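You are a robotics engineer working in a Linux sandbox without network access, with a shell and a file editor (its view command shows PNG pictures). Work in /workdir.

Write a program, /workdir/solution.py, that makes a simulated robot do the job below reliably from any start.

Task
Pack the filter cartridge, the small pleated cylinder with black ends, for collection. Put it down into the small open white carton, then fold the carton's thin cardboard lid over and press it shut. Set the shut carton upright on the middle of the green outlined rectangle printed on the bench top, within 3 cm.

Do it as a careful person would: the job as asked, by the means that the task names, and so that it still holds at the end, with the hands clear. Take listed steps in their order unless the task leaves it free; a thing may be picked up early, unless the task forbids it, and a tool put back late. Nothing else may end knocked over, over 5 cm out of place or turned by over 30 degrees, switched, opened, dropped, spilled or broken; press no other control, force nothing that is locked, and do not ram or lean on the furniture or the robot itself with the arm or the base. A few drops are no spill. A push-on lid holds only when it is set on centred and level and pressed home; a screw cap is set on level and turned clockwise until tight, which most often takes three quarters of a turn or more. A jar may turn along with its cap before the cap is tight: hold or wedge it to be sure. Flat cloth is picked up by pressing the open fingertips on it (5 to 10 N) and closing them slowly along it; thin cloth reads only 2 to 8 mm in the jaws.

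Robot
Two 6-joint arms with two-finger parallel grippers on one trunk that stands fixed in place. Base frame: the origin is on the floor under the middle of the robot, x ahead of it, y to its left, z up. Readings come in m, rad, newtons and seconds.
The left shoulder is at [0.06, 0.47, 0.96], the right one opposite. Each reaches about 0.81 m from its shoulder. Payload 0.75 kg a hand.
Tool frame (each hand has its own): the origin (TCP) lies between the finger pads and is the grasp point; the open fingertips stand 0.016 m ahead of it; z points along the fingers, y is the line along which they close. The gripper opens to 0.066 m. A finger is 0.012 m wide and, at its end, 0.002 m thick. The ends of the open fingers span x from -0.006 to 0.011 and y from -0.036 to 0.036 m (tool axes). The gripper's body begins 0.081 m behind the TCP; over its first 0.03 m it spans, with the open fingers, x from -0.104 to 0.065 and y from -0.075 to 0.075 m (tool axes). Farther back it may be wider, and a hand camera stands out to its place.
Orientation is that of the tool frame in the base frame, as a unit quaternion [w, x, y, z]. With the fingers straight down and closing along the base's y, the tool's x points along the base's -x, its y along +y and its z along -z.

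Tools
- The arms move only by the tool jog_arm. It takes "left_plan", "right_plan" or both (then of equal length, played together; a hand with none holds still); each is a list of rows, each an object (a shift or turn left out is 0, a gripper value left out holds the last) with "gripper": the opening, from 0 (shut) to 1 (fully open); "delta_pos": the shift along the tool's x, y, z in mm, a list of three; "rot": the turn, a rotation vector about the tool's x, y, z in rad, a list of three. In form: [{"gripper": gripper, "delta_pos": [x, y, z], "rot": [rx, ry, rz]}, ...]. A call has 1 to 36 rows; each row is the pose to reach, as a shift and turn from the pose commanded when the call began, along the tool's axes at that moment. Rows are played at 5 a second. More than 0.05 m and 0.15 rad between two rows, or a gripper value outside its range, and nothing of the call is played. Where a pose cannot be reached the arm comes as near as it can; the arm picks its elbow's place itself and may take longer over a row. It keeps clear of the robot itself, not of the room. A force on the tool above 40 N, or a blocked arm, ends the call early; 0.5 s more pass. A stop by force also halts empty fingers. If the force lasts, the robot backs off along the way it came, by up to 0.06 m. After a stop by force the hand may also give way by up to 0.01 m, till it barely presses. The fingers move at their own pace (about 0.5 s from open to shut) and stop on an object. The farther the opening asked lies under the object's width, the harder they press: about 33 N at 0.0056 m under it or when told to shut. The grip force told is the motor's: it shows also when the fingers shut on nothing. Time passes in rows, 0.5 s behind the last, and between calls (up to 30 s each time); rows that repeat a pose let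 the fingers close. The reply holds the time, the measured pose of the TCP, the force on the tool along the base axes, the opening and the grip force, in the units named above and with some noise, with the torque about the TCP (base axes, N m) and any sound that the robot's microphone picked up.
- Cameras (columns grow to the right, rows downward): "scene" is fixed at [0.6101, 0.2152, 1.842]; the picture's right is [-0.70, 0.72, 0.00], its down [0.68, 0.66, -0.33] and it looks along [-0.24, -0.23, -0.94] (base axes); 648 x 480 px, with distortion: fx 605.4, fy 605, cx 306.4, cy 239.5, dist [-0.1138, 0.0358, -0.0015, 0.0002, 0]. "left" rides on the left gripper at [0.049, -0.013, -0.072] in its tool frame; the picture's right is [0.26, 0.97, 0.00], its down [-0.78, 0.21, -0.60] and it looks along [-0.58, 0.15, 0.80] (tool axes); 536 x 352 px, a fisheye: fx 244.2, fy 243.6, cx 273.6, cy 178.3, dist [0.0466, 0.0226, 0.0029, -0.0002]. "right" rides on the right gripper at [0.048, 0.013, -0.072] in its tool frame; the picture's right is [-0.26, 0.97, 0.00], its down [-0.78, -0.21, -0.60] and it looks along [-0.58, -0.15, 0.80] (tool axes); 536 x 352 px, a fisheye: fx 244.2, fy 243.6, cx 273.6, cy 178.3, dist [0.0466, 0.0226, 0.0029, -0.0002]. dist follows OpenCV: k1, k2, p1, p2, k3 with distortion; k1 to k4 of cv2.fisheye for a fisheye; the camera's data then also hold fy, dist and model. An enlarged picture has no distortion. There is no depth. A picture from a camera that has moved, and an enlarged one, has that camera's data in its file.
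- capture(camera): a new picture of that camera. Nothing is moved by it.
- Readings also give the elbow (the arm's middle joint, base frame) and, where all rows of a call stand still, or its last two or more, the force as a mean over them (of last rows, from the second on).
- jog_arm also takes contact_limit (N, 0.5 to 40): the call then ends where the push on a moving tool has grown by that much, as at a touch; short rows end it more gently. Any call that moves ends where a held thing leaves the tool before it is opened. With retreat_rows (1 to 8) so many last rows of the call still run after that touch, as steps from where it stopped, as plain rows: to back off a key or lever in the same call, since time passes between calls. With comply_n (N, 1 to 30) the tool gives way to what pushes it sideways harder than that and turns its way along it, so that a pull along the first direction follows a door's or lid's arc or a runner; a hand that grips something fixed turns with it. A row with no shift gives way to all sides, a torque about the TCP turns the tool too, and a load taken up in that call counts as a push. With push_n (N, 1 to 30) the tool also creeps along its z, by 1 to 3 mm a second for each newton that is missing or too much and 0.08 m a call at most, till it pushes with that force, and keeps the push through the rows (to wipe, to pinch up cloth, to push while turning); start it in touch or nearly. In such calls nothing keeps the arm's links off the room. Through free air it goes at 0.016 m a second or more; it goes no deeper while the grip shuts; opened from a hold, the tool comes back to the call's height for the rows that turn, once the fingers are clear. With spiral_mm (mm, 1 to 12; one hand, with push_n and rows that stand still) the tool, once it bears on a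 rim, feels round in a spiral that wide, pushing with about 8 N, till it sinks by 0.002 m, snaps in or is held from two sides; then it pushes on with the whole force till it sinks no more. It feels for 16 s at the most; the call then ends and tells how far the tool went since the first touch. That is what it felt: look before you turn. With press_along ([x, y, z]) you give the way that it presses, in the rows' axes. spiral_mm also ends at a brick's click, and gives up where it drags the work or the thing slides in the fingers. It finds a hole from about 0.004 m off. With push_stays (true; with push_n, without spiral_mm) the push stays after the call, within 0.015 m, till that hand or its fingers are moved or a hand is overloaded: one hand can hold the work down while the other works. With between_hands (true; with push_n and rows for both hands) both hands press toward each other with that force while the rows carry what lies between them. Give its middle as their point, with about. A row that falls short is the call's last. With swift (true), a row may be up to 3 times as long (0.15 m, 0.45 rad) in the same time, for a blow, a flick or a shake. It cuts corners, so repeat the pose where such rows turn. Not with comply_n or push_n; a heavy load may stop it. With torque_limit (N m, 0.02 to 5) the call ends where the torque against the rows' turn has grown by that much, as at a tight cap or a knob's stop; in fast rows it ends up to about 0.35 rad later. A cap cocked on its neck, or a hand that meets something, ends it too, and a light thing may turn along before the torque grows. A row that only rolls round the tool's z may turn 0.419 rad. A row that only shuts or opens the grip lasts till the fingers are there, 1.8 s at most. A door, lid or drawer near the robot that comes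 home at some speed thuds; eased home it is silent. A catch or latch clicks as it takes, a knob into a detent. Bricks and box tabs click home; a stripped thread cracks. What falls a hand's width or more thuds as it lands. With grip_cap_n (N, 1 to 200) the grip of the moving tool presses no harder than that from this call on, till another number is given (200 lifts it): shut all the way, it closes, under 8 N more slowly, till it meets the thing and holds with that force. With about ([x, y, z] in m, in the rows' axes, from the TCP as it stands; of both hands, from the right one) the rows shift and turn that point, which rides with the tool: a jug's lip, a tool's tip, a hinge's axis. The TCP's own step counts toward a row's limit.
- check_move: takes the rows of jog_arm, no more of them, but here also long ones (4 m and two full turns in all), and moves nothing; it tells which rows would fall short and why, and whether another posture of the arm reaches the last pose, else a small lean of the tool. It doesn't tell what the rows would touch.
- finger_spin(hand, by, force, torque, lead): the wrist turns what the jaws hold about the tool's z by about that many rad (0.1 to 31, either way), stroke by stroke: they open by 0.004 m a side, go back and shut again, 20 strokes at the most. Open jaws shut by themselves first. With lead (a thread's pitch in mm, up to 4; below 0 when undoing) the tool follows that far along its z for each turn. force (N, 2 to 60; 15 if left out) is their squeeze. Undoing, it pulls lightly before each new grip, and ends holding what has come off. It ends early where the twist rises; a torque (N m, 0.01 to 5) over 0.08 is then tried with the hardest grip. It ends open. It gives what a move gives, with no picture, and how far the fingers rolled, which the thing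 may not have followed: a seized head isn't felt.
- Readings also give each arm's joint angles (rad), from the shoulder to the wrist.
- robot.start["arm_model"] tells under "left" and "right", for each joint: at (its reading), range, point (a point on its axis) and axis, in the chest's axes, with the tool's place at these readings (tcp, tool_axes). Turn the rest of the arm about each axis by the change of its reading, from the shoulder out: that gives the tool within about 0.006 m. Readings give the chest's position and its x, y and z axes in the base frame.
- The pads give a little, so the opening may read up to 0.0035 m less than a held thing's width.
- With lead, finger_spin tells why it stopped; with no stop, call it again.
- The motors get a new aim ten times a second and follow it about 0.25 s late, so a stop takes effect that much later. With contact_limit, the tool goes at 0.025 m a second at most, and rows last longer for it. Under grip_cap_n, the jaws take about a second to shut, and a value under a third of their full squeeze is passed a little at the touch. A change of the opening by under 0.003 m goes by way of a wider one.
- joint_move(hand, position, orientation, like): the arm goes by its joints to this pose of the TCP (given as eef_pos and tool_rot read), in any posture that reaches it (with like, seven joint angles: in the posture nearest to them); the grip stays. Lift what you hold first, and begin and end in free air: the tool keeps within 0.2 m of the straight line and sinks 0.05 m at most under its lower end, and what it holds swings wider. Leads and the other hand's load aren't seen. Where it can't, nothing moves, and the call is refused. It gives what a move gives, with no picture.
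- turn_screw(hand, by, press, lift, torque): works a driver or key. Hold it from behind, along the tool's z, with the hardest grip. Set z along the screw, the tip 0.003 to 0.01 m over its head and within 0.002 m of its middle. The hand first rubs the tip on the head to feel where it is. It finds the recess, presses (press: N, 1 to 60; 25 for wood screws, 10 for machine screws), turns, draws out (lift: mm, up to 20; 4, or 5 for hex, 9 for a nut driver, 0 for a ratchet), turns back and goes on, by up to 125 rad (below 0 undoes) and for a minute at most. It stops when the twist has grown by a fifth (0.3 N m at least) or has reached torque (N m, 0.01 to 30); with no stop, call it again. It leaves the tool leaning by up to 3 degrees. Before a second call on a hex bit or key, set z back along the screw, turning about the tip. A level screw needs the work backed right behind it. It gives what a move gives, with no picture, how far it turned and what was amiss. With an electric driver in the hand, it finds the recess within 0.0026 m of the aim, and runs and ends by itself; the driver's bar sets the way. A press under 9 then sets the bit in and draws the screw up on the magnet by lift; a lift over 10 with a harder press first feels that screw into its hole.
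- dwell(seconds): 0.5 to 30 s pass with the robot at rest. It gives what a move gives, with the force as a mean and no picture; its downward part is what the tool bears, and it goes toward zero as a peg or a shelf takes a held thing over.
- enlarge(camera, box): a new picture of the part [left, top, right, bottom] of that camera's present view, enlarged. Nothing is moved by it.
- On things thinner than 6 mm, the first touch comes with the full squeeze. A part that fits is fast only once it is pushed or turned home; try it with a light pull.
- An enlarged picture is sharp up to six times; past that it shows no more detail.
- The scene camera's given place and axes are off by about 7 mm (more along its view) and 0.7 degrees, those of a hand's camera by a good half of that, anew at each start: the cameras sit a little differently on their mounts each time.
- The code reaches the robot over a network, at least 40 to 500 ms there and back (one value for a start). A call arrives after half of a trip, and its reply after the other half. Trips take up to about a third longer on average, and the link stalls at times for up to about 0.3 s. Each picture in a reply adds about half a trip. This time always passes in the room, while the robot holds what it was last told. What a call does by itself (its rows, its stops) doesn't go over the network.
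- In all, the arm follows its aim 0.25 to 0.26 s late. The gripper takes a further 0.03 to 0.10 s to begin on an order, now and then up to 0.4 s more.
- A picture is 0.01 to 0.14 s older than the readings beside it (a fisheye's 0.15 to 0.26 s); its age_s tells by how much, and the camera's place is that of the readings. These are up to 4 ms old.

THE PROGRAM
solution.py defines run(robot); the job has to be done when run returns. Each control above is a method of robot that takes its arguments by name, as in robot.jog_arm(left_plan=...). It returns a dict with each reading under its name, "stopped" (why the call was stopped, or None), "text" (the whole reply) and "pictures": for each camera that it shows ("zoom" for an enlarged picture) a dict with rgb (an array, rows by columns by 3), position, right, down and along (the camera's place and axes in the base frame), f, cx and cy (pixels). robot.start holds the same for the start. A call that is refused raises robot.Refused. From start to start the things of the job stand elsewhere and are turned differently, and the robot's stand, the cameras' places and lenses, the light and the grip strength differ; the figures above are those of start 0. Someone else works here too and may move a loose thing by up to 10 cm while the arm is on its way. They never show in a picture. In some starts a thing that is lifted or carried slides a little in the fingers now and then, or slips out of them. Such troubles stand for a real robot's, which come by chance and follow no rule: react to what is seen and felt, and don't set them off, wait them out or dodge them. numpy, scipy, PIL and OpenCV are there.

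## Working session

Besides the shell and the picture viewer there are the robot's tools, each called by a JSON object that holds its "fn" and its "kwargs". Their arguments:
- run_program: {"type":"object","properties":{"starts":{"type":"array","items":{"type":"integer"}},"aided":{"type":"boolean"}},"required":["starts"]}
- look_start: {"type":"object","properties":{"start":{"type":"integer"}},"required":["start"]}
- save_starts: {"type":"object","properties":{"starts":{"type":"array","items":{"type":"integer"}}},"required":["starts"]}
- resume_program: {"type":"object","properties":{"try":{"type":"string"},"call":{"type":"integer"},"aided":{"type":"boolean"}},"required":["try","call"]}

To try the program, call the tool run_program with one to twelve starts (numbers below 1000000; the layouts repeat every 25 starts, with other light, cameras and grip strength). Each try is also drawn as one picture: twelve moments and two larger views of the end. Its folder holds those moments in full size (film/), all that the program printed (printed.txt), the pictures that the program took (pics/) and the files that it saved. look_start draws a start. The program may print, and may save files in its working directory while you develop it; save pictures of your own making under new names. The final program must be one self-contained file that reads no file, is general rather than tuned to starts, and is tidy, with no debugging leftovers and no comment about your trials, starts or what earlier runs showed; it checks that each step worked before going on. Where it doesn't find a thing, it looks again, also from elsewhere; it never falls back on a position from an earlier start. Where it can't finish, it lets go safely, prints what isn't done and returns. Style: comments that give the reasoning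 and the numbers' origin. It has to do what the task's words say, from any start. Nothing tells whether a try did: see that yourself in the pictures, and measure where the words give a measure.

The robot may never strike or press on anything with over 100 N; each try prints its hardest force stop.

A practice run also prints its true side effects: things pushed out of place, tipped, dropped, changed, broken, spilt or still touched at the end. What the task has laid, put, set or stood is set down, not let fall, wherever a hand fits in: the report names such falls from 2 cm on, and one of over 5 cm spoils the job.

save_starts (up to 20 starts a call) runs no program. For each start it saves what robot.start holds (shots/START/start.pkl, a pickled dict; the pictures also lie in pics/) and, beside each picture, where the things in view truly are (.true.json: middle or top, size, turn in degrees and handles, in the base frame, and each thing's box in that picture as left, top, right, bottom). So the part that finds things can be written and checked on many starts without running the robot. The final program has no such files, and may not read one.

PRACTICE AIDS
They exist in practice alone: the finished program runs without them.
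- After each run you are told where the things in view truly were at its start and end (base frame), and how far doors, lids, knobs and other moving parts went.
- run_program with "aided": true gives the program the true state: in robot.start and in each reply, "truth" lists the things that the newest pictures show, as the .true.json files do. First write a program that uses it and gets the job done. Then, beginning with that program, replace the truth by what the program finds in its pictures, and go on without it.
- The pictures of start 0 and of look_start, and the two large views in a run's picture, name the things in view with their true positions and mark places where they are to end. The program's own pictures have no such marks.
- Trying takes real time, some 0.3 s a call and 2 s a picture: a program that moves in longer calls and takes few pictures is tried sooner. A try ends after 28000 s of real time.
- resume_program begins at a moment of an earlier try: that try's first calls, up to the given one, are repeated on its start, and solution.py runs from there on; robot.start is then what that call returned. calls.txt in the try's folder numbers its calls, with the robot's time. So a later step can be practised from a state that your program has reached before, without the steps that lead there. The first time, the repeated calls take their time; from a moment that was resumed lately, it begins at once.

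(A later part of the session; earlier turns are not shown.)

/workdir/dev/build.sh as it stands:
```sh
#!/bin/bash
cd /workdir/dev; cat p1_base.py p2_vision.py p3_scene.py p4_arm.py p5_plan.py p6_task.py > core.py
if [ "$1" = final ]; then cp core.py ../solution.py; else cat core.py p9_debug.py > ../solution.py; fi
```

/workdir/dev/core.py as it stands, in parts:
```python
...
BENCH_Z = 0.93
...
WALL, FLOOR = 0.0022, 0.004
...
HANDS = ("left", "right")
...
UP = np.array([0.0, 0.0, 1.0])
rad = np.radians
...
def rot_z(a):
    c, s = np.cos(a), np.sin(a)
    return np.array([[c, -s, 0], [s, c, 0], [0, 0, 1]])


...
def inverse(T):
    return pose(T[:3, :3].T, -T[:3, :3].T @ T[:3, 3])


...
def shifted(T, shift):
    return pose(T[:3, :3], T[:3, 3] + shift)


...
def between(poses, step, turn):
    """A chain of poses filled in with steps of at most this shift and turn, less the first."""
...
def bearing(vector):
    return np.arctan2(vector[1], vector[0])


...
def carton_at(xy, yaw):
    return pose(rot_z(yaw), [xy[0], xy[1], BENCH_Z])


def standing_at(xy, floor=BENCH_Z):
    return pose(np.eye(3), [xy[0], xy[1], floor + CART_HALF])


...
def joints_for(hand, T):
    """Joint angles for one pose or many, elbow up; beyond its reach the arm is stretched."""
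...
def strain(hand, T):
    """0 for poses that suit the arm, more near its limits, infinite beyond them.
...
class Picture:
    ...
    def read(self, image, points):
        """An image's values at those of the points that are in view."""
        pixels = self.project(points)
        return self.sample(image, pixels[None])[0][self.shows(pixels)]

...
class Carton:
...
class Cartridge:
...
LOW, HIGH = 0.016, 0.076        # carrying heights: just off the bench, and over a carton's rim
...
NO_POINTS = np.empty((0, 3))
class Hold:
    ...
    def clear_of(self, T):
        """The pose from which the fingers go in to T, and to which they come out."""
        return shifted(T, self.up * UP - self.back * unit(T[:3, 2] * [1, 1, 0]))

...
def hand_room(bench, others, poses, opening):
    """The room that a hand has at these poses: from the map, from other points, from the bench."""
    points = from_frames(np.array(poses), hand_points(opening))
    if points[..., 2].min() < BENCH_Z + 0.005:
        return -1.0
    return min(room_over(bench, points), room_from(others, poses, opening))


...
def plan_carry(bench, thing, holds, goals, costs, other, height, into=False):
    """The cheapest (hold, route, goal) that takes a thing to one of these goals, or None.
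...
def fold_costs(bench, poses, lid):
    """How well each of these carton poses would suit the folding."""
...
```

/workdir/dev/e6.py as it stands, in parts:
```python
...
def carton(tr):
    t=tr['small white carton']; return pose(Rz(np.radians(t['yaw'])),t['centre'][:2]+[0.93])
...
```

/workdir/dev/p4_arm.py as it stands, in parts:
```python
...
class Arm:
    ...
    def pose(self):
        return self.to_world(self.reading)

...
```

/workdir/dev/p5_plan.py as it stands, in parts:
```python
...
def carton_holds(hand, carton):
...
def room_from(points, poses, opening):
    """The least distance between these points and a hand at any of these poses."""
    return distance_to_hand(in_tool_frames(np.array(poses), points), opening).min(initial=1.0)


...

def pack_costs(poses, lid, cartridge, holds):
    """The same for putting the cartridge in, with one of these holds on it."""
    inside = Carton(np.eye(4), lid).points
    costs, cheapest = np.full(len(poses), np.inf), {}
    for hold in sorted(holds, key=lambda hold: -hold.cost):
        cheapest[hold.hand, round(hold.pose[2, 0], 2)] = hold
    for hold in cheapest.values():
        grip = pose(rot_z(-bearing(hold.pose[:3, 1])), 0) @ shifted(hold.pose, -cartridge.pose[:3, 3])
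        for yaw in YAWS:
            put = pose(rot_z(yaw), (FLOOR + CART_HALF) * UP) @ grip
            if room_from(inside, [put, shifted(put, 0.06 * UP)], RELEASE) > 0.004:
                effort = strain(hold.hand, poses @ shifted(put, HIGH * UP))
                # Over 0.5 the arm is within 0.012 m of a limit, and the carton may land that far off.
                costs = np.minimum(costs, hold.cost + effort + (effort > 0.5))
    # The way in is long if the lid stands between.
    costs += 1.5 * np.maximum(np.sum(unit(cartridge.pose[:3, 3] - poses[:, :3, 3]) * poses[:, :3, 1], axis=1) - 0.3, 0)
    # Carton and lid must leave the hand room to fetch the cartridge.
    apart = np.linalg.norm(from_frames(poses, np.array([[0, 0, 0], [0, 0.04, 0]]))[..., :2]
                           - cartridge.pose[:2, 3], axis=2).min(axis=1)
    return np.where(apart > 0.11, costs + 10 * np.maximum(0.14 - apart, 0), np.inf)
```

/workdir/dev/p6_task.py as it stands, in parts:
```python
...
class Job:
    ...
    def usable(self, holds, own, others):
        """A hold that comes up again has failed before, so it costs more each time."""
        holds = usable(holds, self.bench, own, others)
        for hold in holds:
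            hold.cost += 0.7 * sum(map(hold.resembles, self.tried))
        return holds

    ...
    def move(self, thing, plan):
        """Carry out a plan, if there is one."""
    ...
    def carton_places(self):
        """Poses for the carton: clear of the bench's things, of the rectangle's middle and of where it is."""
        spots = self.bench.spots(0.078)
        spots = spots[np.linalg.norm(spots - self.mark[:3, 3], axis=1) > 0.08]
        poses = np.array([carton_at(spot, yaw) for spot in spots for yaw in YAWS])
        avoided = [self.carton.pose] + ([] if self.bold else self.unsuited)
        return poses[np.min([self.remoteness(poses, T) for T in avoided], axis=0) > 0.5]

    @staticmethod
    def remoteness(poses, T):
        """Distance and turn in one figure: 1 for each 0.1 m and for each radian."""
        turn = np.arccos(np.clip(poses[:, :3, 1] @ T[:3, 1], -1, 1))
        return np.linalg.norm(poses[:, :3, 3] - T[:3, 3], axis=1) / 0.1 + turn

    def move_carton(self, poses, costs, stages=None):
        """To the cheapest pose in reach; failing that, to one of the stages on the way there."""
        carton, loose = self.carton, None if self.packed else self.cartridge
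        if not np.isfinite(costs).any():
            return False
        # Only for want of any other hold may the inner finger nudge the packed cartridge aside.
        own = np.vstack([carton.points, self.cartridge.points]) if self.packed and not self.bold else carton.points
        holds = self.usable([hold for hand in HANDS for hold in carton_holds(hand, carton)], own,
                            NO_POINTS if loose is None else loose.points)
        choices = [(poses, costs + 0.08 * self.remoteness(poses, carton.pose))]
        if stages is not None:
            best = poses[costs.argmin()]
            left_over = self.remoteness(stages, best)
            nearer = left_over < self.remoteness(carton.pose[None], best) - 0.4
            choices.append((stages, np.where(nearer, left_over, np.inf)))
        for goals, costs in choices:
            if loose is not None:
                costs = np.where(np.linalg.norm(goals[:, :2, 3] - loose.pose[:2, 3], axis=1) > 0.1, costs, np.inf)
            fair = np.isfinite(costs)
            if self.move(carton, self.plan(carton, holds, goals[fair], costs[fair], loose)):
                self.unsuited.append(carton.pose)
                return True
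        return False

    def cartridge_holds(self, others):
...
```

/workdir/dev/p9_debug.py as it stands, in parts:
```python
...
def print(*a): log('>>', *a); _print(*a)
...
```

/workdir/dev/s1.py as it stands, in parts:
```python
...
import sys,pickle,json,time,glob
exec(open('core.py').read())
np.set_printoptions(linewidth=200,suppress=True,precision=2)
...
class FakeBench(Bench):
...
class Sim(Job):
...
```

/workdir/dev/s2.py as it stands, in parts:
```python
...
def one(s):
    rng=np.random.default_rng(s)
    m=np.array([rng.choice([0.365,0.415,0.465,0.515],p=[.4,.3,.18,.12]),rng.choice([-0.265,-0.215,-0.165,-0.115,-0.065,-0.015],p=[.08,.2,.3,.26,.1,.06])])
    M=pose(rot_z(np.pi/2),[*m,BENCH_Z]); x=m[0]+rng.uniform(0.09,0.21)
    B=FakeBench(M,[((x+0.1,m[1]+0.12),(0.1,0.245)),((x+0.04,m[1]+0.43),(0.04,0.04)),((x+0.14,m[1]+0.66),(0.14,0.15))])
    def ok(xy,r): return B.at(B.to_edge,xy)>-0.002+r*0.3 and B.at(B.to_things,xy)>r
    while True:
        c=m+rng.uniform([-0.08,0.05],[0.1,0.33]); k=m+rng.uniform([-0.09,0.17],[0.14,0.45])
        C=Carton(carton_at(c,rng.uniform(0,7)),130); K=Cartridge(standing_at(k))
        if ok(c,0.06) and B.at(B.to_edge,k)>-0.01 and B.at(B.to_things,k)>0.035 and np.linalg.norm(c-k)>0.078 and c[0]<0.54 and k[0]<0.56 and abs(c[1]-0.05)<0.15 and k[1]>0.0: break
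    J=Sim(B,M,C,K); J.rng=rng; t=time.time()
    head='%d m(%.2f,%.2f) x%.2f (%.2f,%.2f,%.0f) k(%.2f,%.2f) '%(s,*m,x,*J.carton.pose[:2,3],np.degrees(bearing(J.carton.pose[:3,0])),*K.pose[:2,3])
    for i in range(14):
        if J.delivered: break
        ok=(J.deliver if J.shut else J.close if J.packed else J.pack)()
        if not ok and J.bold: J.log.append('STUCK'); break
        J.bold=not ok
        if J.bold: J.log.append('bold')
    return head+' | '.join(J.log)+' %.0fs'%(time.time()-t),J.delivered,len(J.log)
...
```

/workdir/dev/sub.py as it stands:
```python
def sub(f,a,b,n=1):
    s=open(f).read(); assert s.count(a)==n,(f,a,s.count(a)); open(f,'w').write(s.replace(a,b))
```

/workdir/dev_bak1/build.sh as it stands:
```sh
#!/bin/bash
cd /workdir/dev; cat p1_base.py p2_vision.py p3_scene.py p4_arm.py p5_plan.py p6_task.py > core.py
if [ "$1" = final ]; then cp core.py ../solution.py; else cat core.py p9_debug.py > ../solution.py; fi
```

```bash
cd /workdir/dev; mkdir -p bak2; cp p?_*.py bak2/; python - <<'E'
from sub import sub
sub('p5_plan.py','''def pack_costs(poses,''','''def onward_costs(poses, goals, costs, carton):
    """For the carton at each of these poses, the cost of the best goal that one more carry reaches."""
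    onward = np.full(len(poses), np.inf)
    for hand in HANDS:
        for hold in carton_holds(hand, carton):
            if room_from(carton.points, [hold.pose, hold.near], hold.opening) > 0.0015:
                grip = inverse(carton.pose) @ hold.near
                best = hold.cost + np.min(costs + strain(hand, goals @ grip))
                if np.isfinite(best):
                    onward = np.minimum(onward, best + 2 * strain(hand, poses @ grip))
    return onward


def pack_costs(poses,''')
sub('p6_task.py','''        choices = [(poses, costs + 0.08 * self.remoteness(poses, carton.pose))]
        if stages is not None:
            best = poses[costs.argmin()]
            left_over = self.remoteness(stages, best)
            nearer = left_over < self.remoteness(carton.pose[None], best) - 0.4
            choices.append((stages, np.where(nearer, left_over, np.inf)))
        for goals, costs in choices:
            if loose is not None:
                costs = np.where(np.linalg.norm(goals[:, :2, 3] - loose.pose[:2, 3], axis=1) > 0.1, costs, np.inf)
            fair = np.isfinite(costs)
            if self.move(carton, self.plan(carton, holds, goals[fair], costs[fair], loose)):
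                self.unsuited.append(carton.pose)
                return True
        return False
''','''        for carries in range(1 if stages is None else 3):
            if carries:
                poses, costs = stages, onward_costs(stages, poses, costs, carton)
            fair = np.isfinite(costs)
            if loose is not None:
                fair &= np.linalg.norm(poses[:, :2, 3] - loose.pose[:2, 3], axis=1) > 0.1
            poses, costs = poses[fair], costs[fair]
            if not len(poses):
                break
            plan = self.plan(carton, holds, poses, costs + 0.08 * self.remoteness(poses, carton.pose), loose)
            if self.move(carton, plan):
                self.unsuited.append(carton.pose)
                return True
        return False
''')
sub('p6_task.py','''        if not np.isfinite(costs).any():
            return False
''','')
E
./build.sh; export OMP_NUM_THREADS=1 OPENBLAS_NUM_THREADS=1; time python s2.py "[21,79,82,101,110,118,134]" 0
```

```text
 21 m(0.47,-0.12) x0.64 (0.42,0.17,74) k(0.54,0.12) CARTO l w2 t0 c0.2 n11 h16 ->(0.46,0.26,135) | CARTO l w2 t0 c0.1 n7 h16 ->(0.46,0.32,135) | CARTR l w36 t-45 c0.2 n10 h16 ->(0.44,0.16,0) | CARTO l w2 t0 c0.1 n8 h16 ->(0.46,0.32,90) | IN l w36 t0 c0.0 n16 h16 | CARTO l w2 t15 c0.3 n17 h16 ->(0.46,0.08,90) | FOLD c0.4 0.0 deliver 75 n15 17s
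 79 m(0.52,-0.27) x0.72 (0.45,-0.04,45) k(0.54,0.08) CARTR l w36 t-45 c0.2 n21 h16 ->(0.48,0.38,45) | CARTO r w2 t30 c0.2 n9 h16 ->(0.50,-0.10,60) | CARTO r w60 t58 c0.4 n17 h16 ->(0.50,0.14,75) | IN l w36 t-15 c0.6 n22 h16  | FOLD c0.8 0.0 deliver 60 n25 9s
 82 m(0.52,-0.07) x0.63 (0.45,0.01,55) k(0.54,0.32) CARTO r w2 t45 c0.3 n8 h16 ->(0.50,0.02,30) | CARTO r w60 t58 c0.4 n12 h16 ->(0.50,0.14,75) | IN l w36 t-15 c0.1 n17 h16  | FOLD c0.9 0.0 deliver 75 n15 4s
 101 m(0.52,-0.17) x0.70 (0.48,-0.09,-80) k(0.45,0.07) CARTO r w2 t-45 c0.2 n7 h16 ->(0.50,-0.06,-90) | CARTO r w2 t-30 c0.3 n6 h16 ->(0.52,-0.08,-75) | CARTR l w36 t20 c0.1 n20 h16 ->(0.48,0.36,30) | CARTO l w60 t58 c0.4 n18 h16 ->(0.50,0.18,-105) | CARTO l w2 t45 c0.3 n16 h16 ->(0.50,0.14,30) | CARTR l w36 t0 c0.0 n8 h16 ->(0.48,0.42,15) | CARTO l w2 t15 c0.9 n8 h16 ->(0.50,0.14,75) | CARTO l w2 t15 c0.3 n9 h16 ->(0.50,0.22,90) | IN l w36 t-15 c0.1 n18 h16  | CARTO l w60 t58 c0.4 n11 h16 ->(0.50,0.10,75) | FOLD c0.4 0.0 deliver 60 n18 28s
FAIL 110 m(0.52,-0.17) x0.69 (0.45,0.01,26) k(0.55,0.08) CARTR l w36 t-45 c0.9 n21 h16 ->(0.48,0.38,45) | CARTO r w2 t-30 c0.2 n9 h16 ->(0.50,-0.06,15) | CARTO r w2 t-30 c0.2 n6 h16 ->(0.52,-0.08,0) | CARTR l w36 t0 c0.0 n7 h16 ->(0.48,0.32,0) | CARTO r w2 t-30 c0.2 n6 h16 ->(0.50,-0.08,15) | CARTO r w2 t-45 c0.2 n8 h16 ->(0.50,-0.02,15) | CARTR l w36 t0 c0.0 n7 h16 ->(0.48,0.38,0) | CARTO r w2 t-45 c0.2 n7 h16 ->(0.52,-0.06,15) | CARTO r w2 t-30 c0.2 n6 h16 ->(0.50,-0.08,0) | CARTR l w36 t0 c0.0 n8 h16 ->(0.48,0.32,-15) | CARTO r w2 t-45 c0.2 n7 h16 ->(0.54,-0.08,0) | CARTO r w2 t-45 c0.2 n6 h16 ->(0.52,-0.06,15) | CARTR l w36 t0 c0.0 n7 h16 ->(0.48,0.38,0) | CARTO r w2 t-30 c0.2 n6 h16 ->(0.50,-0.08,0) 39s
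 118 m(0.52,-0.07) x0.64 (0.47,0.13,12) k(0.43,0.29) CARTO l w2 t15 c0.3 n10 h16 ->(0.50,0.14,75) | CARTO l w2 t15 c0.3 n7 h16 ->(0.50,0.16,45) | CARTR l w36 t10 c0.0 n10 h16 ->(0.48,0.38,15) | CARTO l w2 t15 c0.3 n7 h16 ->(0.50,0.14,75) | IN l w36 t-15 c0.6 n21 h16  | FOLD c1.4 0.0 NO-DELIVER | CARTO l w60 t58 c0.4 n16 h16 ->(0.52,-0.07,105) 14s
 134 m(0.52,-0.17) x0.67 (0.47,-0.02,-133) k(0.51,0.27) CARTO r w2 t30 c0.2 n9 h16 ->(0.50,-0.08,-90) | CARTO r w60 t58 c0.4 n16 h16 ->(0.50,0.14,-120) | IN l w36 t20 c0.1 n14 h16  | CARTO l w2 t15 c0.2 n7 h16 ->(0.50,0.18,-135) | CARTO l w2 t15 c0.2 n7 h16 ->(0.54,0.22,-135) | CARTO l w2 t15 c0.2 n7 h16 ->(0.50,0.26,-135) | CARTO l w2 t0 c0.2 n7 h16 ->(0.54,0.30,-135) | CARTO l w2 t0 c0.2 n7 h16 ->(0.50,0.34,-135) | CARTO l w2 t0 c0.2 n7 h16 ->(0.52,0.38,-135) | CARTO l w2 t0 c0.2 n7 h16 ->(0.56,0.42,-135) | CARTO l w2 t0 c0.2 n6 h16 ->(0.54,0.40,-150) | CARTO l w2 t15 c0.3 n22 h16 ->(0.50,0.12,75) | FOLD c0.8 0.0 deliver 60 n19 13s
6 7 [0 0 0 0 1 1 0 2 0 0 0 1 0 1 1]
real	1m7.699s
user	2m2.546s
sys	0m0.450s
```

```bash
cd /workdir/dev; python - <<'E'
from sub import sub
sub('p5_plan.py','''    onward = np.full(len(poses), np.inf)
    for hand in HANDS:
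        for hold in carton_holds(hand, carton):
            if room_from(carton.points, [hold.pose, hold.near], hold.opening) > 0.0015:
                grip = inverse(carton.pose) @ hold.near
                best = hold.cost + np.min(costs + strain(hand, goals @ grip))
                if np.isfinite(best):
                    onward = np.minimum(onward, best + 2 * strain(hand, poses @ grip))
    return onward
''','''    def effort(hold, places):
        return np.max([strain(hold.hand, places @ (inverse(carton.pose) @ T))
                       for T in (hold.pose, hold.near, shifted(hold.pose, 0.035 * UP))], axis=0)

    onward = np.full(len(poses), np.inf)
    for hold in carton_holds("left", carton) + carton_holds("right", carton):
        if room_from(carton.points, between([hold.near, hold.near, hold.pose], 0.012, 0.2), hold.opening) > 0.0015:
            best = hold.cost + np.min(costs + effort(hold, goals))
            if np.isfinite(best):
                onward = np.minimum(onward, best + 2 * effort(hold, poses))
    return onward
''')
E
./build.sh; export OMP_NUM_THREADS=1 OPENBLAS_NUM_THREADS=1; time python s2.py "[21,79,82,101,110,118,134]" 0
```

```text
 21 m(0.47,-0.12) x0.64 (0.42,0.17,74) k(0.54,0.12) CARTO l w2 t0 c0.2 n11 h16 ->(0.46,0.26,135) | CARTO l w2 t0 c0.1 n7 h16 ->(0.46,0.32,135) | CARTR l w36 t-45 c0.2 n10 h16 ->(0.44,0.16,0) | CARTO l w2 t0 c0.1 n8 h16 ->(0.46,0.32,90) | IN l w36 t0 c0.0 n16 h16 | CARTO l w2 t15 c0.3 n17 h16 ->(0.46,0.08,90) | FOLD c0.4 0.0 deliver 75 n15 21s
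 79 m(0.52,-0.27) x0.72 (0.45,-0.04,45) k(0.54,0.08) CARTR l w36 t-45 c0.2 n21 h16 ->(0.48,0.38,45) | CARTO r w2 t30 c0.2 n8 h16 ->(0.50,-0.06,15) | CARTO r w60 t58 c0.4 n17 h16 ->(0.50,0.08,75) | CARTR l w36 t0 c0.0 n7 h16 ->(0.48,0.32,0) | CARTO l w60 t58 c0.4 n8 h16 ->(0.50,0.14,75) | IN l w36 t-15 c0.1 n19 h16  | FOLD c1.2 0.0 deliver 60 n25 21s
 82 m(0.52,-0.07) x0.63 (0.45,0.01,55) k(0.54,0.32) CARTO r w2 t45 c0.3 n8 h16 ->(0.50,0.02,30) | CARTO r w60 t58 c0.4 n12 h16 ->(0.50,0.14,75) | IN l w36 t-15 c0.1 n17 h16  | FOLD c0.9 0.0 deliver 75 n15 9s
 101 m(0.52,-0.17) x0.70 (0.48,-0.09,-80) k(0.45,0.07) CARTO r w2 t-30 c0.3 n7 h16 ->(0.50,-0.04,-75) | CARTO l w2 t45 c1.1 n18 h16 ->(0.50,0.22,-75) | IN l w36 t20 c0.1 n17 h16 | CARTO l w2 t15 c1.4 n14 h16 ->(0.50,0.12,30) | FOLD c0.7 0.0 deliver 0 n19 12s
 110 m(0.52,-0.17) x0.69 (0.45,0.01,26) k(0.55,0.08) CARTR l w36 t-45 c0.9 n21 h16 ->(0.48,0.38,45) | CARTO r w60 t58 c0.4 n14 h16 ->(0.50,0.10,75) | CARTO l w2 t15 c0.6 n8 h16 ->(0.50,0.16,45) | CARTR l w36 t0 c0.0 n7 h16 ->(0.48,0.32,0) | CARTO l w2 t15 c0.4 n7 h16 ->(0.50,0.14,75) | IN l w36 t-15 c0.1 n19 h16  | FOLD c1.1 0.0 deliver 60 n20 27s
 118 m(0.52,-0.07) x0.64 (0.47,0.13,12) k(0.43,0.29) CARTO l w2 t15 c0.3 n10 h16 ->(0.50,0.14,75) | CARTO l w2 t15 c0.3 n7 h16 ->(0.50,0.16,45) | CARTR l w36 t10 c0.0 n10 h16 ->(0.48,0.38,15) | CARTO l w2 t15 c0.3 n7 h16 ->(0.50,0.14,75) | IN l w36 t-15 c0.6 n21 h16  | FOLD c1.4 0.0 NO-DELIVER | CARTO l w60 t58 c0.4 n16 h16 ->(0.52,-0.07,105) 18s
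 134 m(0.52,-0.17) x0.67 (0.47,-0.02,-133) k(0.51,0.27) CARTO r w2 t45 c0.3 n8 h16 ->(0.50,-0.04,-90) | CARTO l w60 t58 c0.4 n32 h16 ->(0.54,0.42,-60) | IN l w36 t-8 c0.0 n16 h16 | CARTO l w2 t0 c0.2 n8 h16 ->(0.54,0.42,-105) | CARTO l w2 t0 c0.2 n6 h16 ->(0.52,0.40,-120) | CARTO l w2 t0 c0.2 n7 h16 ->(0.56,0.36,-120) | CARTO l w2 t0 c0.2 n7 h16 ->(0.52,0.32,-120) | CARTO l w2 t0 c0.2 n6 h16 ->(0.50,0.30,-135) | CARTO l w2 t0 c0.2 n7 h16 ->(0.54,0.28,-135) | CARTO l w2 t0 c0.2 n7 h16 ->(0.52,0.24,-135) | CARTO l w2 t0 c0.2 n6 h16 ->(0.50,0.22,-150) | CARTO l w2 t0 c0.2 n6 h16 ->(0.50,0.24,-165) | CARTO l w2 t15 c0.7 n16 h16 ->(0.50,0.12,75) | FOLD c0.5 0.0 deliver 60 n19 23s
7 7 [0 0 0 0 1 1 0 4 0 0 0 0 0 0 1]
real	1m14.892s
user	1m54.517s
sys	0m0.772s
```

```bash
cd /workdir/dev; python - <<'E'
from sub import sub
sub('p5_plan.py','''            best = hold.cost + np.min(costs + effort(hold, goals))
            if np.isfinite(best):
                onward = np.minimum(onward, best + 2 * effort(hold, poses))
''','''            ends = hold.cost + costs + effort(hold, goals)
            if np.isfinite(ends.min()):
                # The shorter that carry, the less likely it is that something is in its way.
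                onward = np.minimum(onward, ends.min() + 2 * effort(hold, poses)
                                    + 0.5 * remoteness(poses, goals[ends.argmin()]))
''')
sub('p5_plan.py','''def onward_costs(''','''def remoteness(poses, T):
    """Distance and turn in one figure: 1 for each 0.1 m and for each radian."""
    turn = np.arccos(np.clip(poses[:, :3, 1] @ T[:3, 1], -1, 1))
    return np.linalg.norm(poses[:, :3, 3] - T[:3, 3], axis=1) / 0.1 + turn


def onward_costs(''')
sub('p6_task.py','''    @staticmethod
    def remoteness(poses, T):
        """Distance and turn in one figure: 1 for each 0.1 m and for each radian."""
        turn = np.arccos(np.clip(poses[:, :3, 1] @ T[:3, 1], -1, 1))
        return np.linalg.norm(poses[:, :3, 3] - T[:3, 3], axis=1) / 0.1 + turn

''','')
s=open('p6_task.py').read().replace('self.remoteness','remoteness'); open('p6_task.py','w').write(s)
s=open('s2.py').read()
s=s.replace("    M=pose(rot_z(np.pi/2),[*m","    if s>=1000: m[0]=0.515\n    M=pose(rot_z(np.pi/2),[*m")
open('s2.py','w').write(s)
s=open('s1.py').read().replace("exec(open('core.py').read())","import os\nexec(open(os.environ.get('CORE','core.py')).read())"); open('s1.py','w').write(s)
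E
./build.sh; cat bak2/p[1-6]_*.py > core_old.py; export OMP_NUM_THREADS=1 OPENBLAS_NUM_THREADS=1; (python s2.py "[21,79,82,101,110,118,134]+list(range(1000,1080))" 6 > s2_new.txt; CORE=core_old.py python s2.py "[21,79,82,101,110,118,134]+list(range(1000,1080))" 6 > s2_old.txt ) ; cat s2_new.txt s2_old.txt
```

```text
Still running in the background as job /tmp/bash_jobs.1000/899c1706ad68 (pid 8998).
```

```bash
cd /workdir/dev; cut -c1-900 s2_new.txt; echo; cut -c1-200 s2_old.txt
```

```text
 21 m(0.47,-0.12) x0.64 (0.42,0.17,74) k(0.54,0.12) CARTO l w2 t0 c0.2 n11 h16 ->(0.46,0.26,135) | CARTO l w2 t0 c0.1 n7 h16 ->(0.46,0.32,135) | CARTR l w36 t-45 c0.2 n10 h16 ->(0.44,0.16,0) | CARTO l w2 t0 c0.1 n8 h16 ->(0.46,0.32,90) | IN l w36 t0 c0.0 n16 h16 | CARTO l w2 t15 c0.3 n17 h16 ->(0.46,0.08,90) | FOLD c0.4 0.0 deliver 75 n15 22s
 110 m(0.52,-0.17) x0.69 (0.45,0.01,26) k(0.55,0.08) CARTR l w36 t-45 c0.9 n21 h16 ->(0.48,0.38,45) | CARTO r w60 t58 c0.4 n14 h16 ->(0.50,0.10,75) | CARTO l w2 t15 c0.6 n8 h16 ->(0.50,0.16,45) | CARTR l w36 t0 c0.0 n7 h16 ->(0.48,0.32,0) | CARTO l w2 t15 c0.4 n7 h16 ->(0.50,0.14,75) | IN l w36 t-15 c0.1 n19 h16  | FOLD c1.1 0.0 deliver 60 n20 22s
 118 m(0.52,-0.07) x0.64 (0.47,0.13,12) k(0.43,0.29) CARTO l w2 t15 c0.3 n10 h16 ->(0.50,0.14,75) | CARTO l w2 t15 c0.3 n7 h16 ->(0.50,0.16,45) | CARTR l w36 t10 c0.0 n10 h16 ->(0.48,0.38,15) | CARTO l w2 t15 c0.3 n7 h16 ->(0.50,0.14,75) | IN l w36 t-15 c0.6 n21 h16  | FOLD c1.4 0.0 NO-DELIVER | CARTO l w60 t58 c0.4 n16 h16 ->(0.52,-0.07,105) 15s
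FAIL 1000 m(0.52,-0.12) x0.66 (0.52,-0.06,129) k(0.49,0.16) CARTR l w36 t-15 c0.1 n14 h16 ->(0.48,0.34,15) | CARTR l w36 t0 c0.0 n7 h16 ->(0.48,0.40,0) | CARTR l w36 t0 c0.0 n8 h16 ->(0.48,0.34,-15) | CARTR l w36 t0 c0.0 n7 h16 ->(0.48,0.40,0) | CARTR l w36 t0 c0.0 n8 h16 ->(0.48,0.34,-15) | CARTR l w36 t0 c0.0 n8 h16 ->(0.48,0.40,15) | CARTR l w36 t0 c0.0 n8 h16 ->(0.48,0.34,-15) | CARTR l w36 t0 c0.0 n8 h16 ->(0.48,0.40,15) | CARTR l w36 t0 c0.0 n8 h16 ->(0.48,0.34,-15) | CARTR l w36 t0 c0.0 n7 h16 ->(0.48,0.40,0) | CARTR l w36 t0 c0.0 n8 h16 ->(0.48,0.34,-15) | CARTR l w36 t0 c0.0 n8 h16 ->(0.48,0.40,15) | CARTR l w36 t0 c0.0 n8 h16 ->(0.48,0.34,-15) | CARTR l w36 t0 c0.0 n8 h16 ->(0.48,0.40,15) 100s
 1016 m(0.52,-0.17) x0.65 (0.54,0.00,-128) k(0.54,0.27) CARTO r w2 t45 c1.0 n7 h16 ->(0.50,0.00,-105) | CARTO r w60 t58 c0.4 n12 h16 ->(0.50,0.14,-120) | IN l w36 t20 c0.1 n15 h16  | CARTO l w2 t30 c0.3 n8 h16 ->(0.50,0.10,-75) | CARTO l w2 t-30 c0.2 n6 h16 ->(0.52,0.12,-60) | CARTO l w60 t58 c0.4 n7 h16 ->(0.50,0.16,-60) | CARTO l w2 t15 c1.0 n12 h16 ->(0.50,0.12,30) | FOLD c0.9 0.0 deliver 0 n19 9s
 1019 m(0.52,-0.17) x0.66 (0.51,0.16,-166) k(0.48,0.25) IN l w36 t20 c0.1 n15 h16 | CARTO l w60 t58 c0.4 n13 h16 ->(0.50,0.00,165) | CARTO l w60 t58 c0.4 n8 h16 ->(0.50,-0.06,150) | CARTO l w60 t58 c0.4 n9 h16 ->(0.56,0.00,165) | CARTO l w60 t58 c0.4 n8 h16 ->(0.52,0.06,-180) | CARTO l w60 t58 c0.4 n8 h16 ->(0.50,0.12,-180) | CARTO l w2 t-30 c0.3 n8 h16 ->(0.50,0.18,150) | CARTO l w2 t15 c0.3 n11 h16 ->(0.50,0.12,75) | FOLD c0.6 0.0 deliver 75 n19 9s
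 1027 m(0.52,-0.17) x0.67 (0.48,-0.08,13) k(0.46,0.04) CARTO r w2 t30 c0.3 n8 h16 ->(0.50,-0.06,-30) | CARTO r w2 t30 c0.8 n9 h16 ->(0.50,-0.06,-75) | CARTR l w36 t30 c0.1 n20 h16 ->(0.48,0.34,30) | CARTO l w60 t58 c0.4 n16 h16 ->(0.50,0.16,-105) | CARTO l w2 t45 c0.3 n16 h16 ->(0.50,0.14,30) | CARTR l w36 t0 c0.0 n8 h16 ->(0.48,0.40,15) | CARTO l w2 t15 c0.9 n8 h16 ->(0.50,0.14,75) | IN l w36 t-15 c0.9 n22 h16  | FOLD c0.9 0.0 deliver 60 n20 25s
 1034 m(0.52,-0.21) x0.61 (0.46,-0.04,19) k(0.52,0.08) CARTR l w36 t45 c0.2 n21 h16 ->(0.48,0.38,45) | CARTO r w60 t58 c0.4 n17 h16 ->(0.50,0.10,75) | CARTO l w2 t15 c0.6 n8 h16 ->(0.50,0.16,45) | CARTR l w36 t0 c0.0 n7 h16 ->(0.48,0.32,0) | CARTO l w2 t15 c0.3 n7 h16 ->(0.50,0.14,75) | IN l w36 t-15 c0.1 n19 h16  | FOLD c1.0 0.0 deliver 60 n23 19s
 1049 m(0.52,-0.17) x0.70 (0.45,0.09,-174) k(0.54,0.22) IN l w36 t20 c0.1 n16 h16  | CARTO l w60 t58 c0.4 n10 h16 ->(0.50,0.00,165) | CARTO l w60 t58 c0.4 n6 h16 ->(0.52,-0.02,150) | CARTO l w60 t58 c0.6 n9 h16 ->(0.50,0.06,165) | CARTO l w60 t58 c0.4 n11 h16 ->(0.50,-0.06,150) | CARTO l w60 t58 c0.4 n9 h16 ->(0.56,0.00,165) | CARTO l w60 t58 c0.4 n10 h16 ->(0.54,0.10,165) | CARTO l w60 t58 c0.4 n9 h16 ->(0.60,0.04,165) | CARTO l w60 t58 c0.4 n9 h16 ->(0.52,0.04,-180) | CARTO l w60 t58 c0.4 n8 h16 ->(0.58,0.08,-180) | CARTO l w60 t58 c0.4 n11 h16 ->(0.58,-0.04,150) | CARTO l w60 t58 c0.5 n15 h16 ->(0.50,0.12,75) | FOLD c0.6 0.0 deliver 60 n19 15s
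 1059 m(0.52,-0.17) x0.66 (0.53,-0.08,171) k(0.44,0.20) CARTO r w60 t58 c0.4 n15 h16 ->(0.50,0.10,-135) | IN l w36 t20 c0.1 n13 h1 | CARTO l w2 t30 c0.3 n7 h16 ->(0.50,0.06,-165) | CARTO l w60 t58 c0.4 n8 h16 ->(0.50,0.00,165) | CARTO l w60 t58 c0.4 n6 h16 ->(0.50,-0.02,150) | CARTO l w60 t58 c0.4 n7 h16 ->(0.54,0.02,165) | CARTO l w60 t58 c0.4 n9 h16 ->(0.50,0.10,-180) | CARTO l w60 t58 c0.4 n7 h16 ->(0.54,0.06,-180) | CARTO l w60 t58 c0.4 n6 h16 ->(0.56,0.08,165) | CARTO l w60 t58 c0.4 n12 h16 ->(0.54,-0.06,150) | CARTO l w60 t58 c0.4 n10 h16 ->(0.50,-0.06,90) | FOLD c0.4 0.0 deliver 75 n10 12s
 1070 m(0.52,-0.01) x0.62 (0.53,0.06,35) k(0.43,0.32) CARTO r w60 t58 c0.6 n10 h16 ->(0.50,0.14,75) | CARTO l w2 t15 c0.3 n7 h16 ->(0.50,0.16,45) | CARTR l w36 t0 c0.0 n9 h16 ->(0.48,0.40,15) | CARTO l w2 t15 c0.3 n7 h16 ->(0.50,0.14,75) | IN l w36 t-15 c0.9 n22 h16  | FOLD c1.4 0.0 NO-DELIVER | CARTO l w60 t45 c0.0 n13 h16 ->(0.52,-0.01,120) 11s
 1071 m(0.52,-0.07) x0.63 (0.48,0.18,-150) k(0.53,0.24) IN l w36 t-15 c0.8 n15 h16 | CARTO l w60 t58 c0.4 n13 h16 ->(0.50,0.02,165) | CARTO l w60 t58 c0.4 n8 h16 ->(0.52,0.06,-165) | CARTO l w60 t58 c0.4 n8 h16 ->(0.50,0.10,165) | CARTO l w2 t-30 c0.3 n10 h16 ->(0.50,0.20,150) | CARTO l w2 t-15 c0.2 n12 h16 ->(0.50,0.10,75) | FOLD c0.4 0.0 deliver 75 n13 5s
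 1077 m(0.52,-0.27) x0.63 (0.52,-0.04,-87) k(0.55,0.08) CARTR l w36 t45 c0.2 n20 h16 ->(0.48,0.38,30) | CARTO l w60 t58 c0.4 n16 h16 ->(0.50,0.18,-105) | CARTO l w2 t45 c0.3 n16 h16 ->(0.50,0.14,30) | CARTR l w36 t0 c0.0 n8 h16 ->(0.48,0.30,-15) | CARTO l w2 t15 c0.8 n8 h16 ->(0.50,0.14,75) | IN l w36 t-15 c0.1 n19 h16  | FOLD c0.7 0.0 deliver 60 n25 15s
 1079 m(0.52,-0.07) x0.72 (0.49,0.14,-138) k(0.55,0.23) IN l w36 t20 c0.2 n15 h16 | CARTO l w2 t30 c0.3 n9 h16 ->(0.50,0.06,-165) | CARTO l w60 t58 c0.4 n7 h16 ->(0.50,0.02,165) | CARTO l w60 t58 c0.4 n9 h16 ->(0.52,0.10,165) | CARTO l w60 t58 c0.4 n7 h16 ->(0.54,0.06,-180) | CARTO l w60 t58 c0.4 n8 h16 ->(0.58,0.02,165) | CARTO l w60 t58 c0.4 n7 h16 ->(0.60,0.06,-180) | CARTO l w60 t58 c0.4 n6 h16 ->(0.62,0.08,165) | CARTO l w60 t58 c0.4 n9 h16 ->(0.62,0.02,120) | CARTO l w60 t58 c0.4 n11 h16 ->(0.50,0.02,90) | FOLD c0.4 0.0 deliver 90 n9 10s
86 87 [ 0  0  0 13 29 25  6  7  1  2  0  1  1  1  1]

 21 m(0.47,-0.12) x0.64 (0.42,0.17,74) k(0.54,0.12) CARTO l w2 t0 c0.2 n11 h16 ->(0.46,0.26,135) | CARTO l w2 t0 c0.1 n7 h16 ->(0.46,0.32,135) | CARTR l w36 t-45 c0.2 n10 h16 ->(0.44,0.16,0) | CARTO l
FAIL 79 m(0.52,-0.27) x0.72 (0.45,-0.04,45) k(0.54,0.08) CARTR l w36 t-45 c0.2 n21 h16 ->(0.48,0.38,45) | CARTO r w2 t45 c0.3 n8 h16 ->(0.50,0.00,45) | CARTR l w36 t0 c0.0 n7 h16 ->(0.48,0.32,0) | CAR
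FAIL 82 m(0.52,-0.07) x0.63 (0.45,0.01,55) k(0.54,0.32) CARTO r w2 t-45 c0.9 n7 h16 ->(0.50,0.04,60) | CARTR l w36 t-8 c0.0 n9 h16 ->(0.48,0.38,0) | CARTR l w36 t0 c0.0 n7 h16 ->(0.48,0.32,0) | CARTR 
 101 m(0.52,-0.17) x0.70 (0.48,-0.09,-80) k(0.45,0.07) CARTO r w60 t58 c0.4 n15 h16 ->(0.56,0.08,-120) | CARTO l w2 t30 c0.9 n11 h16 ->(0.52,0.20,-120) | IN l w36 t20 c0.1 n16 h16 | CARTO l w2 t30 c0.
 110 m(0.52,-0.17) x0.69 (0.45,0.01,26) k(0.55,0.08) CARTR l w36 t-45 c0.9 n21 h16 ->(0.48,0.38,45) | CARTO r w60 t58 c0.4 n14 h16 ->(0.50,0.10,75) | CARTO l w2 t15 c0.6 n8 h16 ->(0.50,0.16,45) | CART
 118 m(0.52,-0.07) x0.64 (0.47,0.13,12) k(0.43,0.29) CARTO l w2 t15 c0.3 n10 h16 ->(0.50,0.14,75) | CARTO l w2 t15 c0.3 n7 h16 ->(0.50,0.16,45) | CARTR l w36 t10 c0.0 n10 h16 ->(0.48,0.38,15) | CARTO 
 134 m(0.52,-0.17) x0.67 (0.47,-0.02,-133) k(0.51,0.27) CARTO r w2 t45 c0.3 n7 h16 ->(0.50,-0.04,-165) | CARTO r w60 t58 c0.4 n13 h16 ->(0.50,0.12,-135) | IN l w36 t20 c0.1 n15 h16  | CARTO r w60 t58 
FAIL 1000 m(0.52,-0.12) x0.66 (0.52,-0.06,129) k(0.49,0.16) CARTR l w36 t-15 c0.1 n14 h16 ->(0.48,0.34,15) | CARTR l w36 t0 c0.0 n7 h16 ->(0.48,0.40,0) | CARTR l w36 t0 c0.0 n8 h16 ->(0.48,0.34,-15) |
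 1016 m(0.52,-0.17) x0.65 (0.54,0.00,-128) k(0.54,0.27) CARTO r w2 t45 c1.0 n7 h16 ->(0.50,0.00,-150) | CARTO r w60 t58 c0.4 n12 h16 ->(0.50,0.14,-135) | IN l w36 t20 c0.1 n15 h16  | CARTO l w60 t58 c
 1027 m(0.52,-0.17) x0.67 (0.48,-0.08,13) k(0.46,0.04) CARTO r w2 t30 c0.3 n11 h16 ->(0.50,-0.08,-60) | CARTO r w2 t30 c0.3 n9 h16 ->(0.50,-0.08,-105) | CARTR l w36 t30 c0.1 n20 h16 ->(0.48,0.34,30) |
 1034 m(0.52,-0.21) x0.61 (0.46,-0.04,19) k(0.52,0.08) CARTR l w36 t45 c0.2 n21 h16 ->(0.48,0.38,45) | CARTO r w60 t58 c0.4 n17 h16 ->(0.50,0.10,75) | CARTO l w2 t15 c0.6 n8 h16 ->(0.50,0.16,45) | CAR
 1038 m(0.52,-0.21) x0.65 (0.52,-0.10,-17) k(0.44,0.08) CARTO r w2 t30 c0.3 n8 h16 ->(0.50,-0.08,-60) | CARTO r w2 t45 c1.1 n11 h16 ->(0.50,0.00,-120) | CARTR l w36 t20 c0.1 n19 h16 ->(0.48,0.36,30) |
 1039 m(0.52,-0.17) x0.67 (0.46,-0.09,-56) k(0.53,0.14) CARTO r w2 t-45 c0.3 n10 h16 ->(0.50,0.00,-90) | CARTO l w2 t-45 c0.4 n20 h16 ->(0.50,0.28,-75) | IN l w36 t20 c0.3 n16 h16 | CARTO l w2 t30 c0.
 1041 m(0.52,-0.17) x0.71 (0.51,0.07,-78) k(0.54,0.25) CARTO l w2 t-30 c0.2 n24 h16 ->(0.54,0.40,-60) | IN l w36 t-15 c0.1 n15 h16 | CARTO l w60 t58 c0.4 n25 h16 ->(0.50,0.00,-60) | bold | CARTO l w2 
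 1056 m(0.52,-0.21) x0.66 (0.48,0.01,-124) k(0.45,0.10) CARTO l w2 t30 c0.5 n16 h16 ->(0.52,0.22,-105) | IN l w36 t20 c0.1 n15 h16 | CARTO l w2 t30 c0.3 n13 h16 ->(0.50,0.10,165) | CARTO l w60 t58 c0.
 1059 m(0.52,-0.17) x0.66 (0.53,-0.08,171) k(0.44,0.20) CARTO r w60 t58 c0.4 n15 h16 ->(0.50,0.10,-135) | IN l w36 t20 c0.1 n13 h1 | CARTO l w2 t30 c0.3 n8 h16 ->(0.50,0.06,-180) | CARTO l w60 t58 c0.
FAIL 1065 m(0.52,-0.21) x0.71 (0.47,0.02,47) k(0.56,0.10) CARTR l w36 t-45 c0.2 n18 h16 ->(0.48,0.36,15) | CARTR l w36 t0 c0.0 n8 h16 ->(0.48,0.42,15) | CARTR l w36 t0 c0.0 n8 h16 ->(0.48,0.36,-15) | 
 1070 m(0.52,-0.01) x0.62 (0.53,0.06,35) k(0.43,0.32) CARTO r w60 t58 c0.6 n10 h16 ->(0.50,0.14,75) | CARTO l w2 t15 c0.3 n7 h16 ->(0.50,0.16,45) | CARTR l w36 t0 c0.0 n9 h16 ->(0.48,0.40,15) | CARTO 
 1076 m(0.52,-0.21) x0.71 (0.49,-0.03,-108) k(0.47,0.16) CARTO r w60 t58 c0.4 n9 h16 ->(0.50,0.06,-105) | CARTO l w2 t-30 c0.3 n19 h16 ->(0.50,0.30,-90) | IN l w36 t10 c0.0 n15 h16 | CARTO l w2 t30 c0
 1077 m(0.52,-0.27) x0.63 (0.52,-0.04,-87) k(0.55,0.08) CARTR l w36 t45 c0.2 n20 h16 ->(0.48,0.38,30) | CARTO l w60 t58 c0.4 n16 h16 ->(0.50,0.18,-105) | CARTO l w2 t45 c0.3 n16 h16 ->(0.50,0.14,30) |
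83 87 [ 0  0  0 13 30 18  6 13  2  1  0  0  0  0  4]
```

```bash
cd /workdir/dev; cat > t38.py <<'E'
exec(open('s1.py').read().split("def one")[0])
m=np.array([0.515,-0.165]); M=pose(rot_z(np.pi/2),[*m,BENCH_Z]); x=0.70
B=FakeBench(M,[((x+0.1,m[1]+0.12),(0.1,0.245)),((x+0.04,m[1]+0.43),(0.04,0.04)),((x+0.14,m[1]+0.66),(0.14,0.15))])
C=Carton(carton_at((0.5,0.0),rad(165)),130); K=Cartridge(standing_at((0.5,0),BENCH_Z+FLOOR))
J=Sim(B,M,C,K); J.packed=True
poses=J.carton_places(); costs=fold_costs(B,poses,130); f=np.isfinite(costs); goals,costs=poses[f],costs[f]
own=np.vstack([C.points,K.points])
H=carton_holds('left',C)+carton_holds('right',C)
U=J.usable(list(H),own,NO_POINTS)
for h in H:
    g=inverse(C.pose)@h.pose
    e=costs+np.max([strain(h.hand,goals@(inverse(C.pose)@T)) for T in (h.pose,h.near,shifted(h.pose,0.035*UP))],axis=0)
    here=strain(h.hand,np.array([h.pose,h.near])).max()
    if np.isfinite(e.min()) and np.isfinite(here) and room_from(C.points,between([h.near,h.near,h.pose],0.012,0.2),h.opening)>0.0015:
        G=goals[e.argmin()]; print(h.hand,h.width,np.degrees(np.arcsin(-h.pose[2,0])).round(),'usable',h in U,'best %.1f'%e.min(),G[:2,3],np.degrees(bearing(G[:3,0])).round(),'n',np.isfinite(e).sum(),'room %.3f'%hand_room(B,NO_POINTS,[G@g,h.clear_of(G@g)],h.opening),'q',joints_for(h.hand,h.pose),joints_for(h.hand,G@g), 'plan',plan_carry(B,C,[h],goals,costs,None,LOW) is not None)
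E
OMP_NUM_THREADS=1 python t38.py
```

```text
left 0.06 58.0 usable True best 0.0 [0.5 0. ] 90.0 n 40 room 1.000 q [-1.05  0.53  1.43  1.16  0.71 -1.53] [-0.54  0.64  1.24 -1.1   0.96  1.57] plan False
left 0.0022 -45.0 usable False best 0.9 [0.5  0.06] 90.0 n 6 room 1.000 q [-0.92  0.59  1.15  0.62  0.83  2.2 ] [-0.52  0.71  0.93 -0.73  1.16 -1.91] plan False
left 0.0022 -45.0 usable False best 1.2 [0.5  0.06] 90.0 n 5 room 1.000 q [-0.9   0.63  1.07  0.59  0.85  2.24] [-0.54  0.75  0.86 -0.72  1.17 -1.95] plan False
left 0.0022 -30.0 usable False best 2.5 [0.5 0.1] 90.0 n 1 room 1.000 q [-0.89  0.65  0.93  0.33  1.15  2.44] [-0.49  0.66  0.91 -0.47  1.34 -2.  ] plan False
left 0.0022 45.0 usable False best 1.2 [0.5  0.06] 90.0 n 5 room 1.000 q [-0.9   0.63  1.07  0.59  0.85 -0.9 ] [-0.54  0.75  0.86 -0.72  1.17  1.2 ] plan True
```

```bash
cd /workdir/dev; python - <<'E'
from sub import sub
sub('p5_plan.py','''                # The shorter that carry, the less likely it is that something is in its way.
                onward = np.minimum(onward, ends.min() + 2 * effort(hold, poses)
                                    + 0.5 * remoteness(poses, goals[ends.argmin()]))
''','''                # The less the joints have to turn, the likelier it is that this carry can be made.
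                grip = inverse(carton.pose) @ hold.pose
                turns = joints_for(hold.hand, poses @ grip) - joints_for(hold.hand, goals[ends.argmin()] @ grip)
                onward = np.minimum(onward, ends.min() + 2 * effort(hold, poses) + 0.3 * np.sum(turns ** 2, axis=1))
''')
E
./build.sh; export OMP_NUM_THREADS=1 OPENBLAS_NUM_THREADS=1; time python s2.py "[21,79,82,101,110,118,134]+list(range(1000,1080))" 6 > s2_new.txt; cut -c1-700 s2_new.txt
```

```text
 21 m(0.47,-0.12) x0.64 (0.42,0.17,74) k(0.54,0.12) CARTO l w2 t0 c0.2 n11 h16 ->(0.46,0.26,135) | CARTO l w2 t0 c0.1 n7 h16 ->(0.46,0.32,135) | CARTR l w36 t-45 c0.2 n10 h16 ->(0.44,0.16,0) | CARTO l w2 t0 c0.1 n8 h16 ->(0.46,0.32,90) | IN l w36 t0 c0.0 n16 h16 | CARTO l w2 t15 c0.3 n17 h16 ->(0.46,0.08,90) | FOLD c0.4 0.0 deliver 75 n15 15s
 110 m(0.52,-0.17) x0.69 (0.45,0.01,26) k(0.55,0.08) CARTR l w36 t-45 c0.9 n21 h16 ->(0.48,0.38,45) | CARTO r w60 t58 c0.4 n14 h16 ->(0.50,0.10,75) | CARTO l w2 t15 c0.6 n8 h16 ->(0.50,0.16,45) | CARTR l w36 t0 c0.0 n7 h16 ->(0.48,0.32,0) | CARTO l w2 t15 c0.4 n7 h16 ->(0.50,0.14,75) | IN l w36 t-15 c0.1 n19 h16  | FOLD c1.1 0.0 deliver 60 n20 17s
 118 m(0.52,-0.07) x0.64 (0.47,0.13,12) k(0.43,0.29) CARTO l w2 t15 c0.3 n10 h16 ->(0.50,0.14,75) | CARTO l w2 t15 c0.3 n7 h16 ->(0.50,0.16,45) | CARTR l w36 t10 c0.0 n10 h16 ->(0.48,0.38,15) | CARTO l w2 t15 c0.3 n7 h16 ->(0.50,0.14,75) | IN l w36 t-15 c0.6 n21 h16  | FOLD c1.4 0.0 NO-DELIVER | CARTO l w60 t58 c0.4 n16 h16 ->(0.52,-0.07,105) 12s
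FAIL 1000 m(0.52,-0.12) x0.66 (0.52,-0.06,129) k(0.49,0.16) CARTR l w36 t-15 c0.1 n14 h16 ->(0.48,0.34,15) | CARTR l w36 t0 c0.0 n7 h16 ->(0.48,0.40,0) | CARTR l w36 t0 c0.0 n8 h16 ->(0.48,0.34,-15) | CARTR l w36 t0 c0.0 n7 h16 ->(0.48,0.40,0) | CARTR l w36 t0 c0.0 n8 h16 ->(0.48,0.34,-15) | CARTR l w36 t0 c0.0 n8 h16 ->(0.48,0.40,15) | CARTR l w36 t0 c0.0 n8 h16 ->(0.48,0.34,-15) | CARTR l w36 t0 c0.0 n8 h16 ->(0.48,0.40,15) | CARTR l w36 t0 c0.0 n8 h16 ->(0.48,0.34,-15) | CARTR l w36 t0 c0.0 n7 h16 ->(0.48,0.40,0) | CARTR l w36 t0 c0.0 n8 h16 ->(0.48,0.34,-15) | CARTR l w36 t0 c0.0 n8 h16 ->(0.48,0.40,15) | CARTR l w36 t0 c0.0 n8 h16 ->(0.48,0.34,-15) | CARTR l w36 t0 c0.0 n8 h16 ->(0.48,0
 1027 m(0.52,-0.17) x0.67 (0.48,-0.08,13) k(0.46,0.04) CARTO r w2 t30 c0.3 n12 h16 ->(0.50,-0.08,-75) | CARTO r w2 t-30 c0.3 n7 h16 ->(0.54,-0.06,-75) | CARTR l w36 t30 c0.1 n20 h16 ->(0.48,0.34,30) | CARTO l w60 t58 c0.5 n16 h16 ->(0.50,0.16,-105) | CARTO l w2 t45 c0.3 n16 h16 ->(0.50,0.14,30) | CARTR l w36 t0 c0.0 n8 h16 ->(0.48,0.40,15) | CARTO l w2 t15 c0.9 n8 h16 ->(0.50,0.14,75) | IN l w36 t-15 c0.9 n22 h16  | FOLD c0.9 0.0 deliver 60 n20 23s
 1038 m(0.52,-0.21) x0.65 (0.52,-0.10,-17) k(0.44,0.08) CARTO r w2 t30 c0.3 n10 h16 ->(0.50,-0.10,-75) | CARTO r w2 t-45 c0.2 n9 h16 ->(0.50,-0.02,-90) | CARTR l w36 t20 c0.1 n19 h16 ->(0.48,0.36,30) | CARTO l w2 t45 c1.2 n16 h16 ->(0.50,0.14,30) | CARTO l w2 t15 c0.8 n8 h16 ->(0.50,0.14,75) | IN l w36 t-15 c0.4 n20 h16  | FOLD c1.1 0.0 deliver 60 n23 17s
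 1070 m(0.52,-0.01) x0.62 (0.53,0.06,35) k(0.43,0.32) CARTO r w60 t58 c0.6 n10 h16 ->(0.50,0.14,75) | CARTO l w2 t15 c0.3 n7 h16 ->(0.50,0.16,45) | CARTR l w36 t0 c0.0 n9 h16 ->(0.48,0.40,15) | CARTO l w2 t15 c0.3 n7 h16 ->(0.50,0.14,75) | IN l w36 t-15 c0.9 n22 h16  | FOLD c1.4 0.0 NO-DELIVER | CARTO l w60 t45 c0.0 n13 h16 ->(0.52,-0.01,120) 12s
 1077 m(0.52,-0.27) x0.63 (0.52,-0.04,-87) k(0.55,0.08) CARTR l w36 t45 c0.2 n20 h16 ->(0.48,0.38,30) | CARTO l w60 t58 c0.4 n16 h16 ->(0.50,0.18,-105) | CARTO l w2 t45 c0.3 n16 h16 ->(0.50,0.14,30) | CARTR l w36 t0 c0.0 n8 h16 ->(0.48,0.30,-15) | CARTO l w2 t15 c0.8 n8 h16 ->(0.50,0.14,75) | IN l w36 t-15 c0.1 n19 h16  | FOLD c0.7 0.0 deliver 60 n25 13s
 1078 m(0.52,-0.21) x0.62 (0.50,-0.03,13) k(0.48,0.08) CARTO r w2 t30 c1.2 n12 h16 ->(0.50,-0.10,-75) | CARTO r w2 t-45 c0.3 n8 h16 ->(0.50,-0.04,-90) | CARTR l w36 t30 c0.1 n19 h16 ->(0.48,0.36,30) | CARTO l w60 t58 c0.4 n14 h16 ->(0.50,0.14,-105) | CARTO l w2 t45 c0.3 n16 h16 ->(0.50,0.14,30) | CARTR l w36 t0 c0.0 n8 h16 ->(0.48,0.42,15) | CARTO l w2 t15 c0.3 n8 h16 ->(0.50,0.14,75) | IN l w36 t-15 c0.1 n24 h16  | FOLD c0.9 0.0 deliver 60 n23 17s
86 87 [ 0  0  0 13 34 24  7  6  0  2  0  0  0  0  1]
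real	5m22.887s
user	10m32.397s
sys	0m0.543s
```

```bash
cd /workdir/dev; export OMP_NUM_THREADS=1 OPENBLAS_NUM_THREADS=1; (for m in '' carton cart lying shut packed; do echo "== $m"; python s1.py "range(50)" "$m" 6; done; echo == synth; python s2.py "range(200,400)" 6) > s1_all.txt 2>&1; cut -c1-600 s1_all.txt
```

```text
Still running in the background as job /tmp/bash_jobs.1000/76478c00b221 (pid 9131).
```

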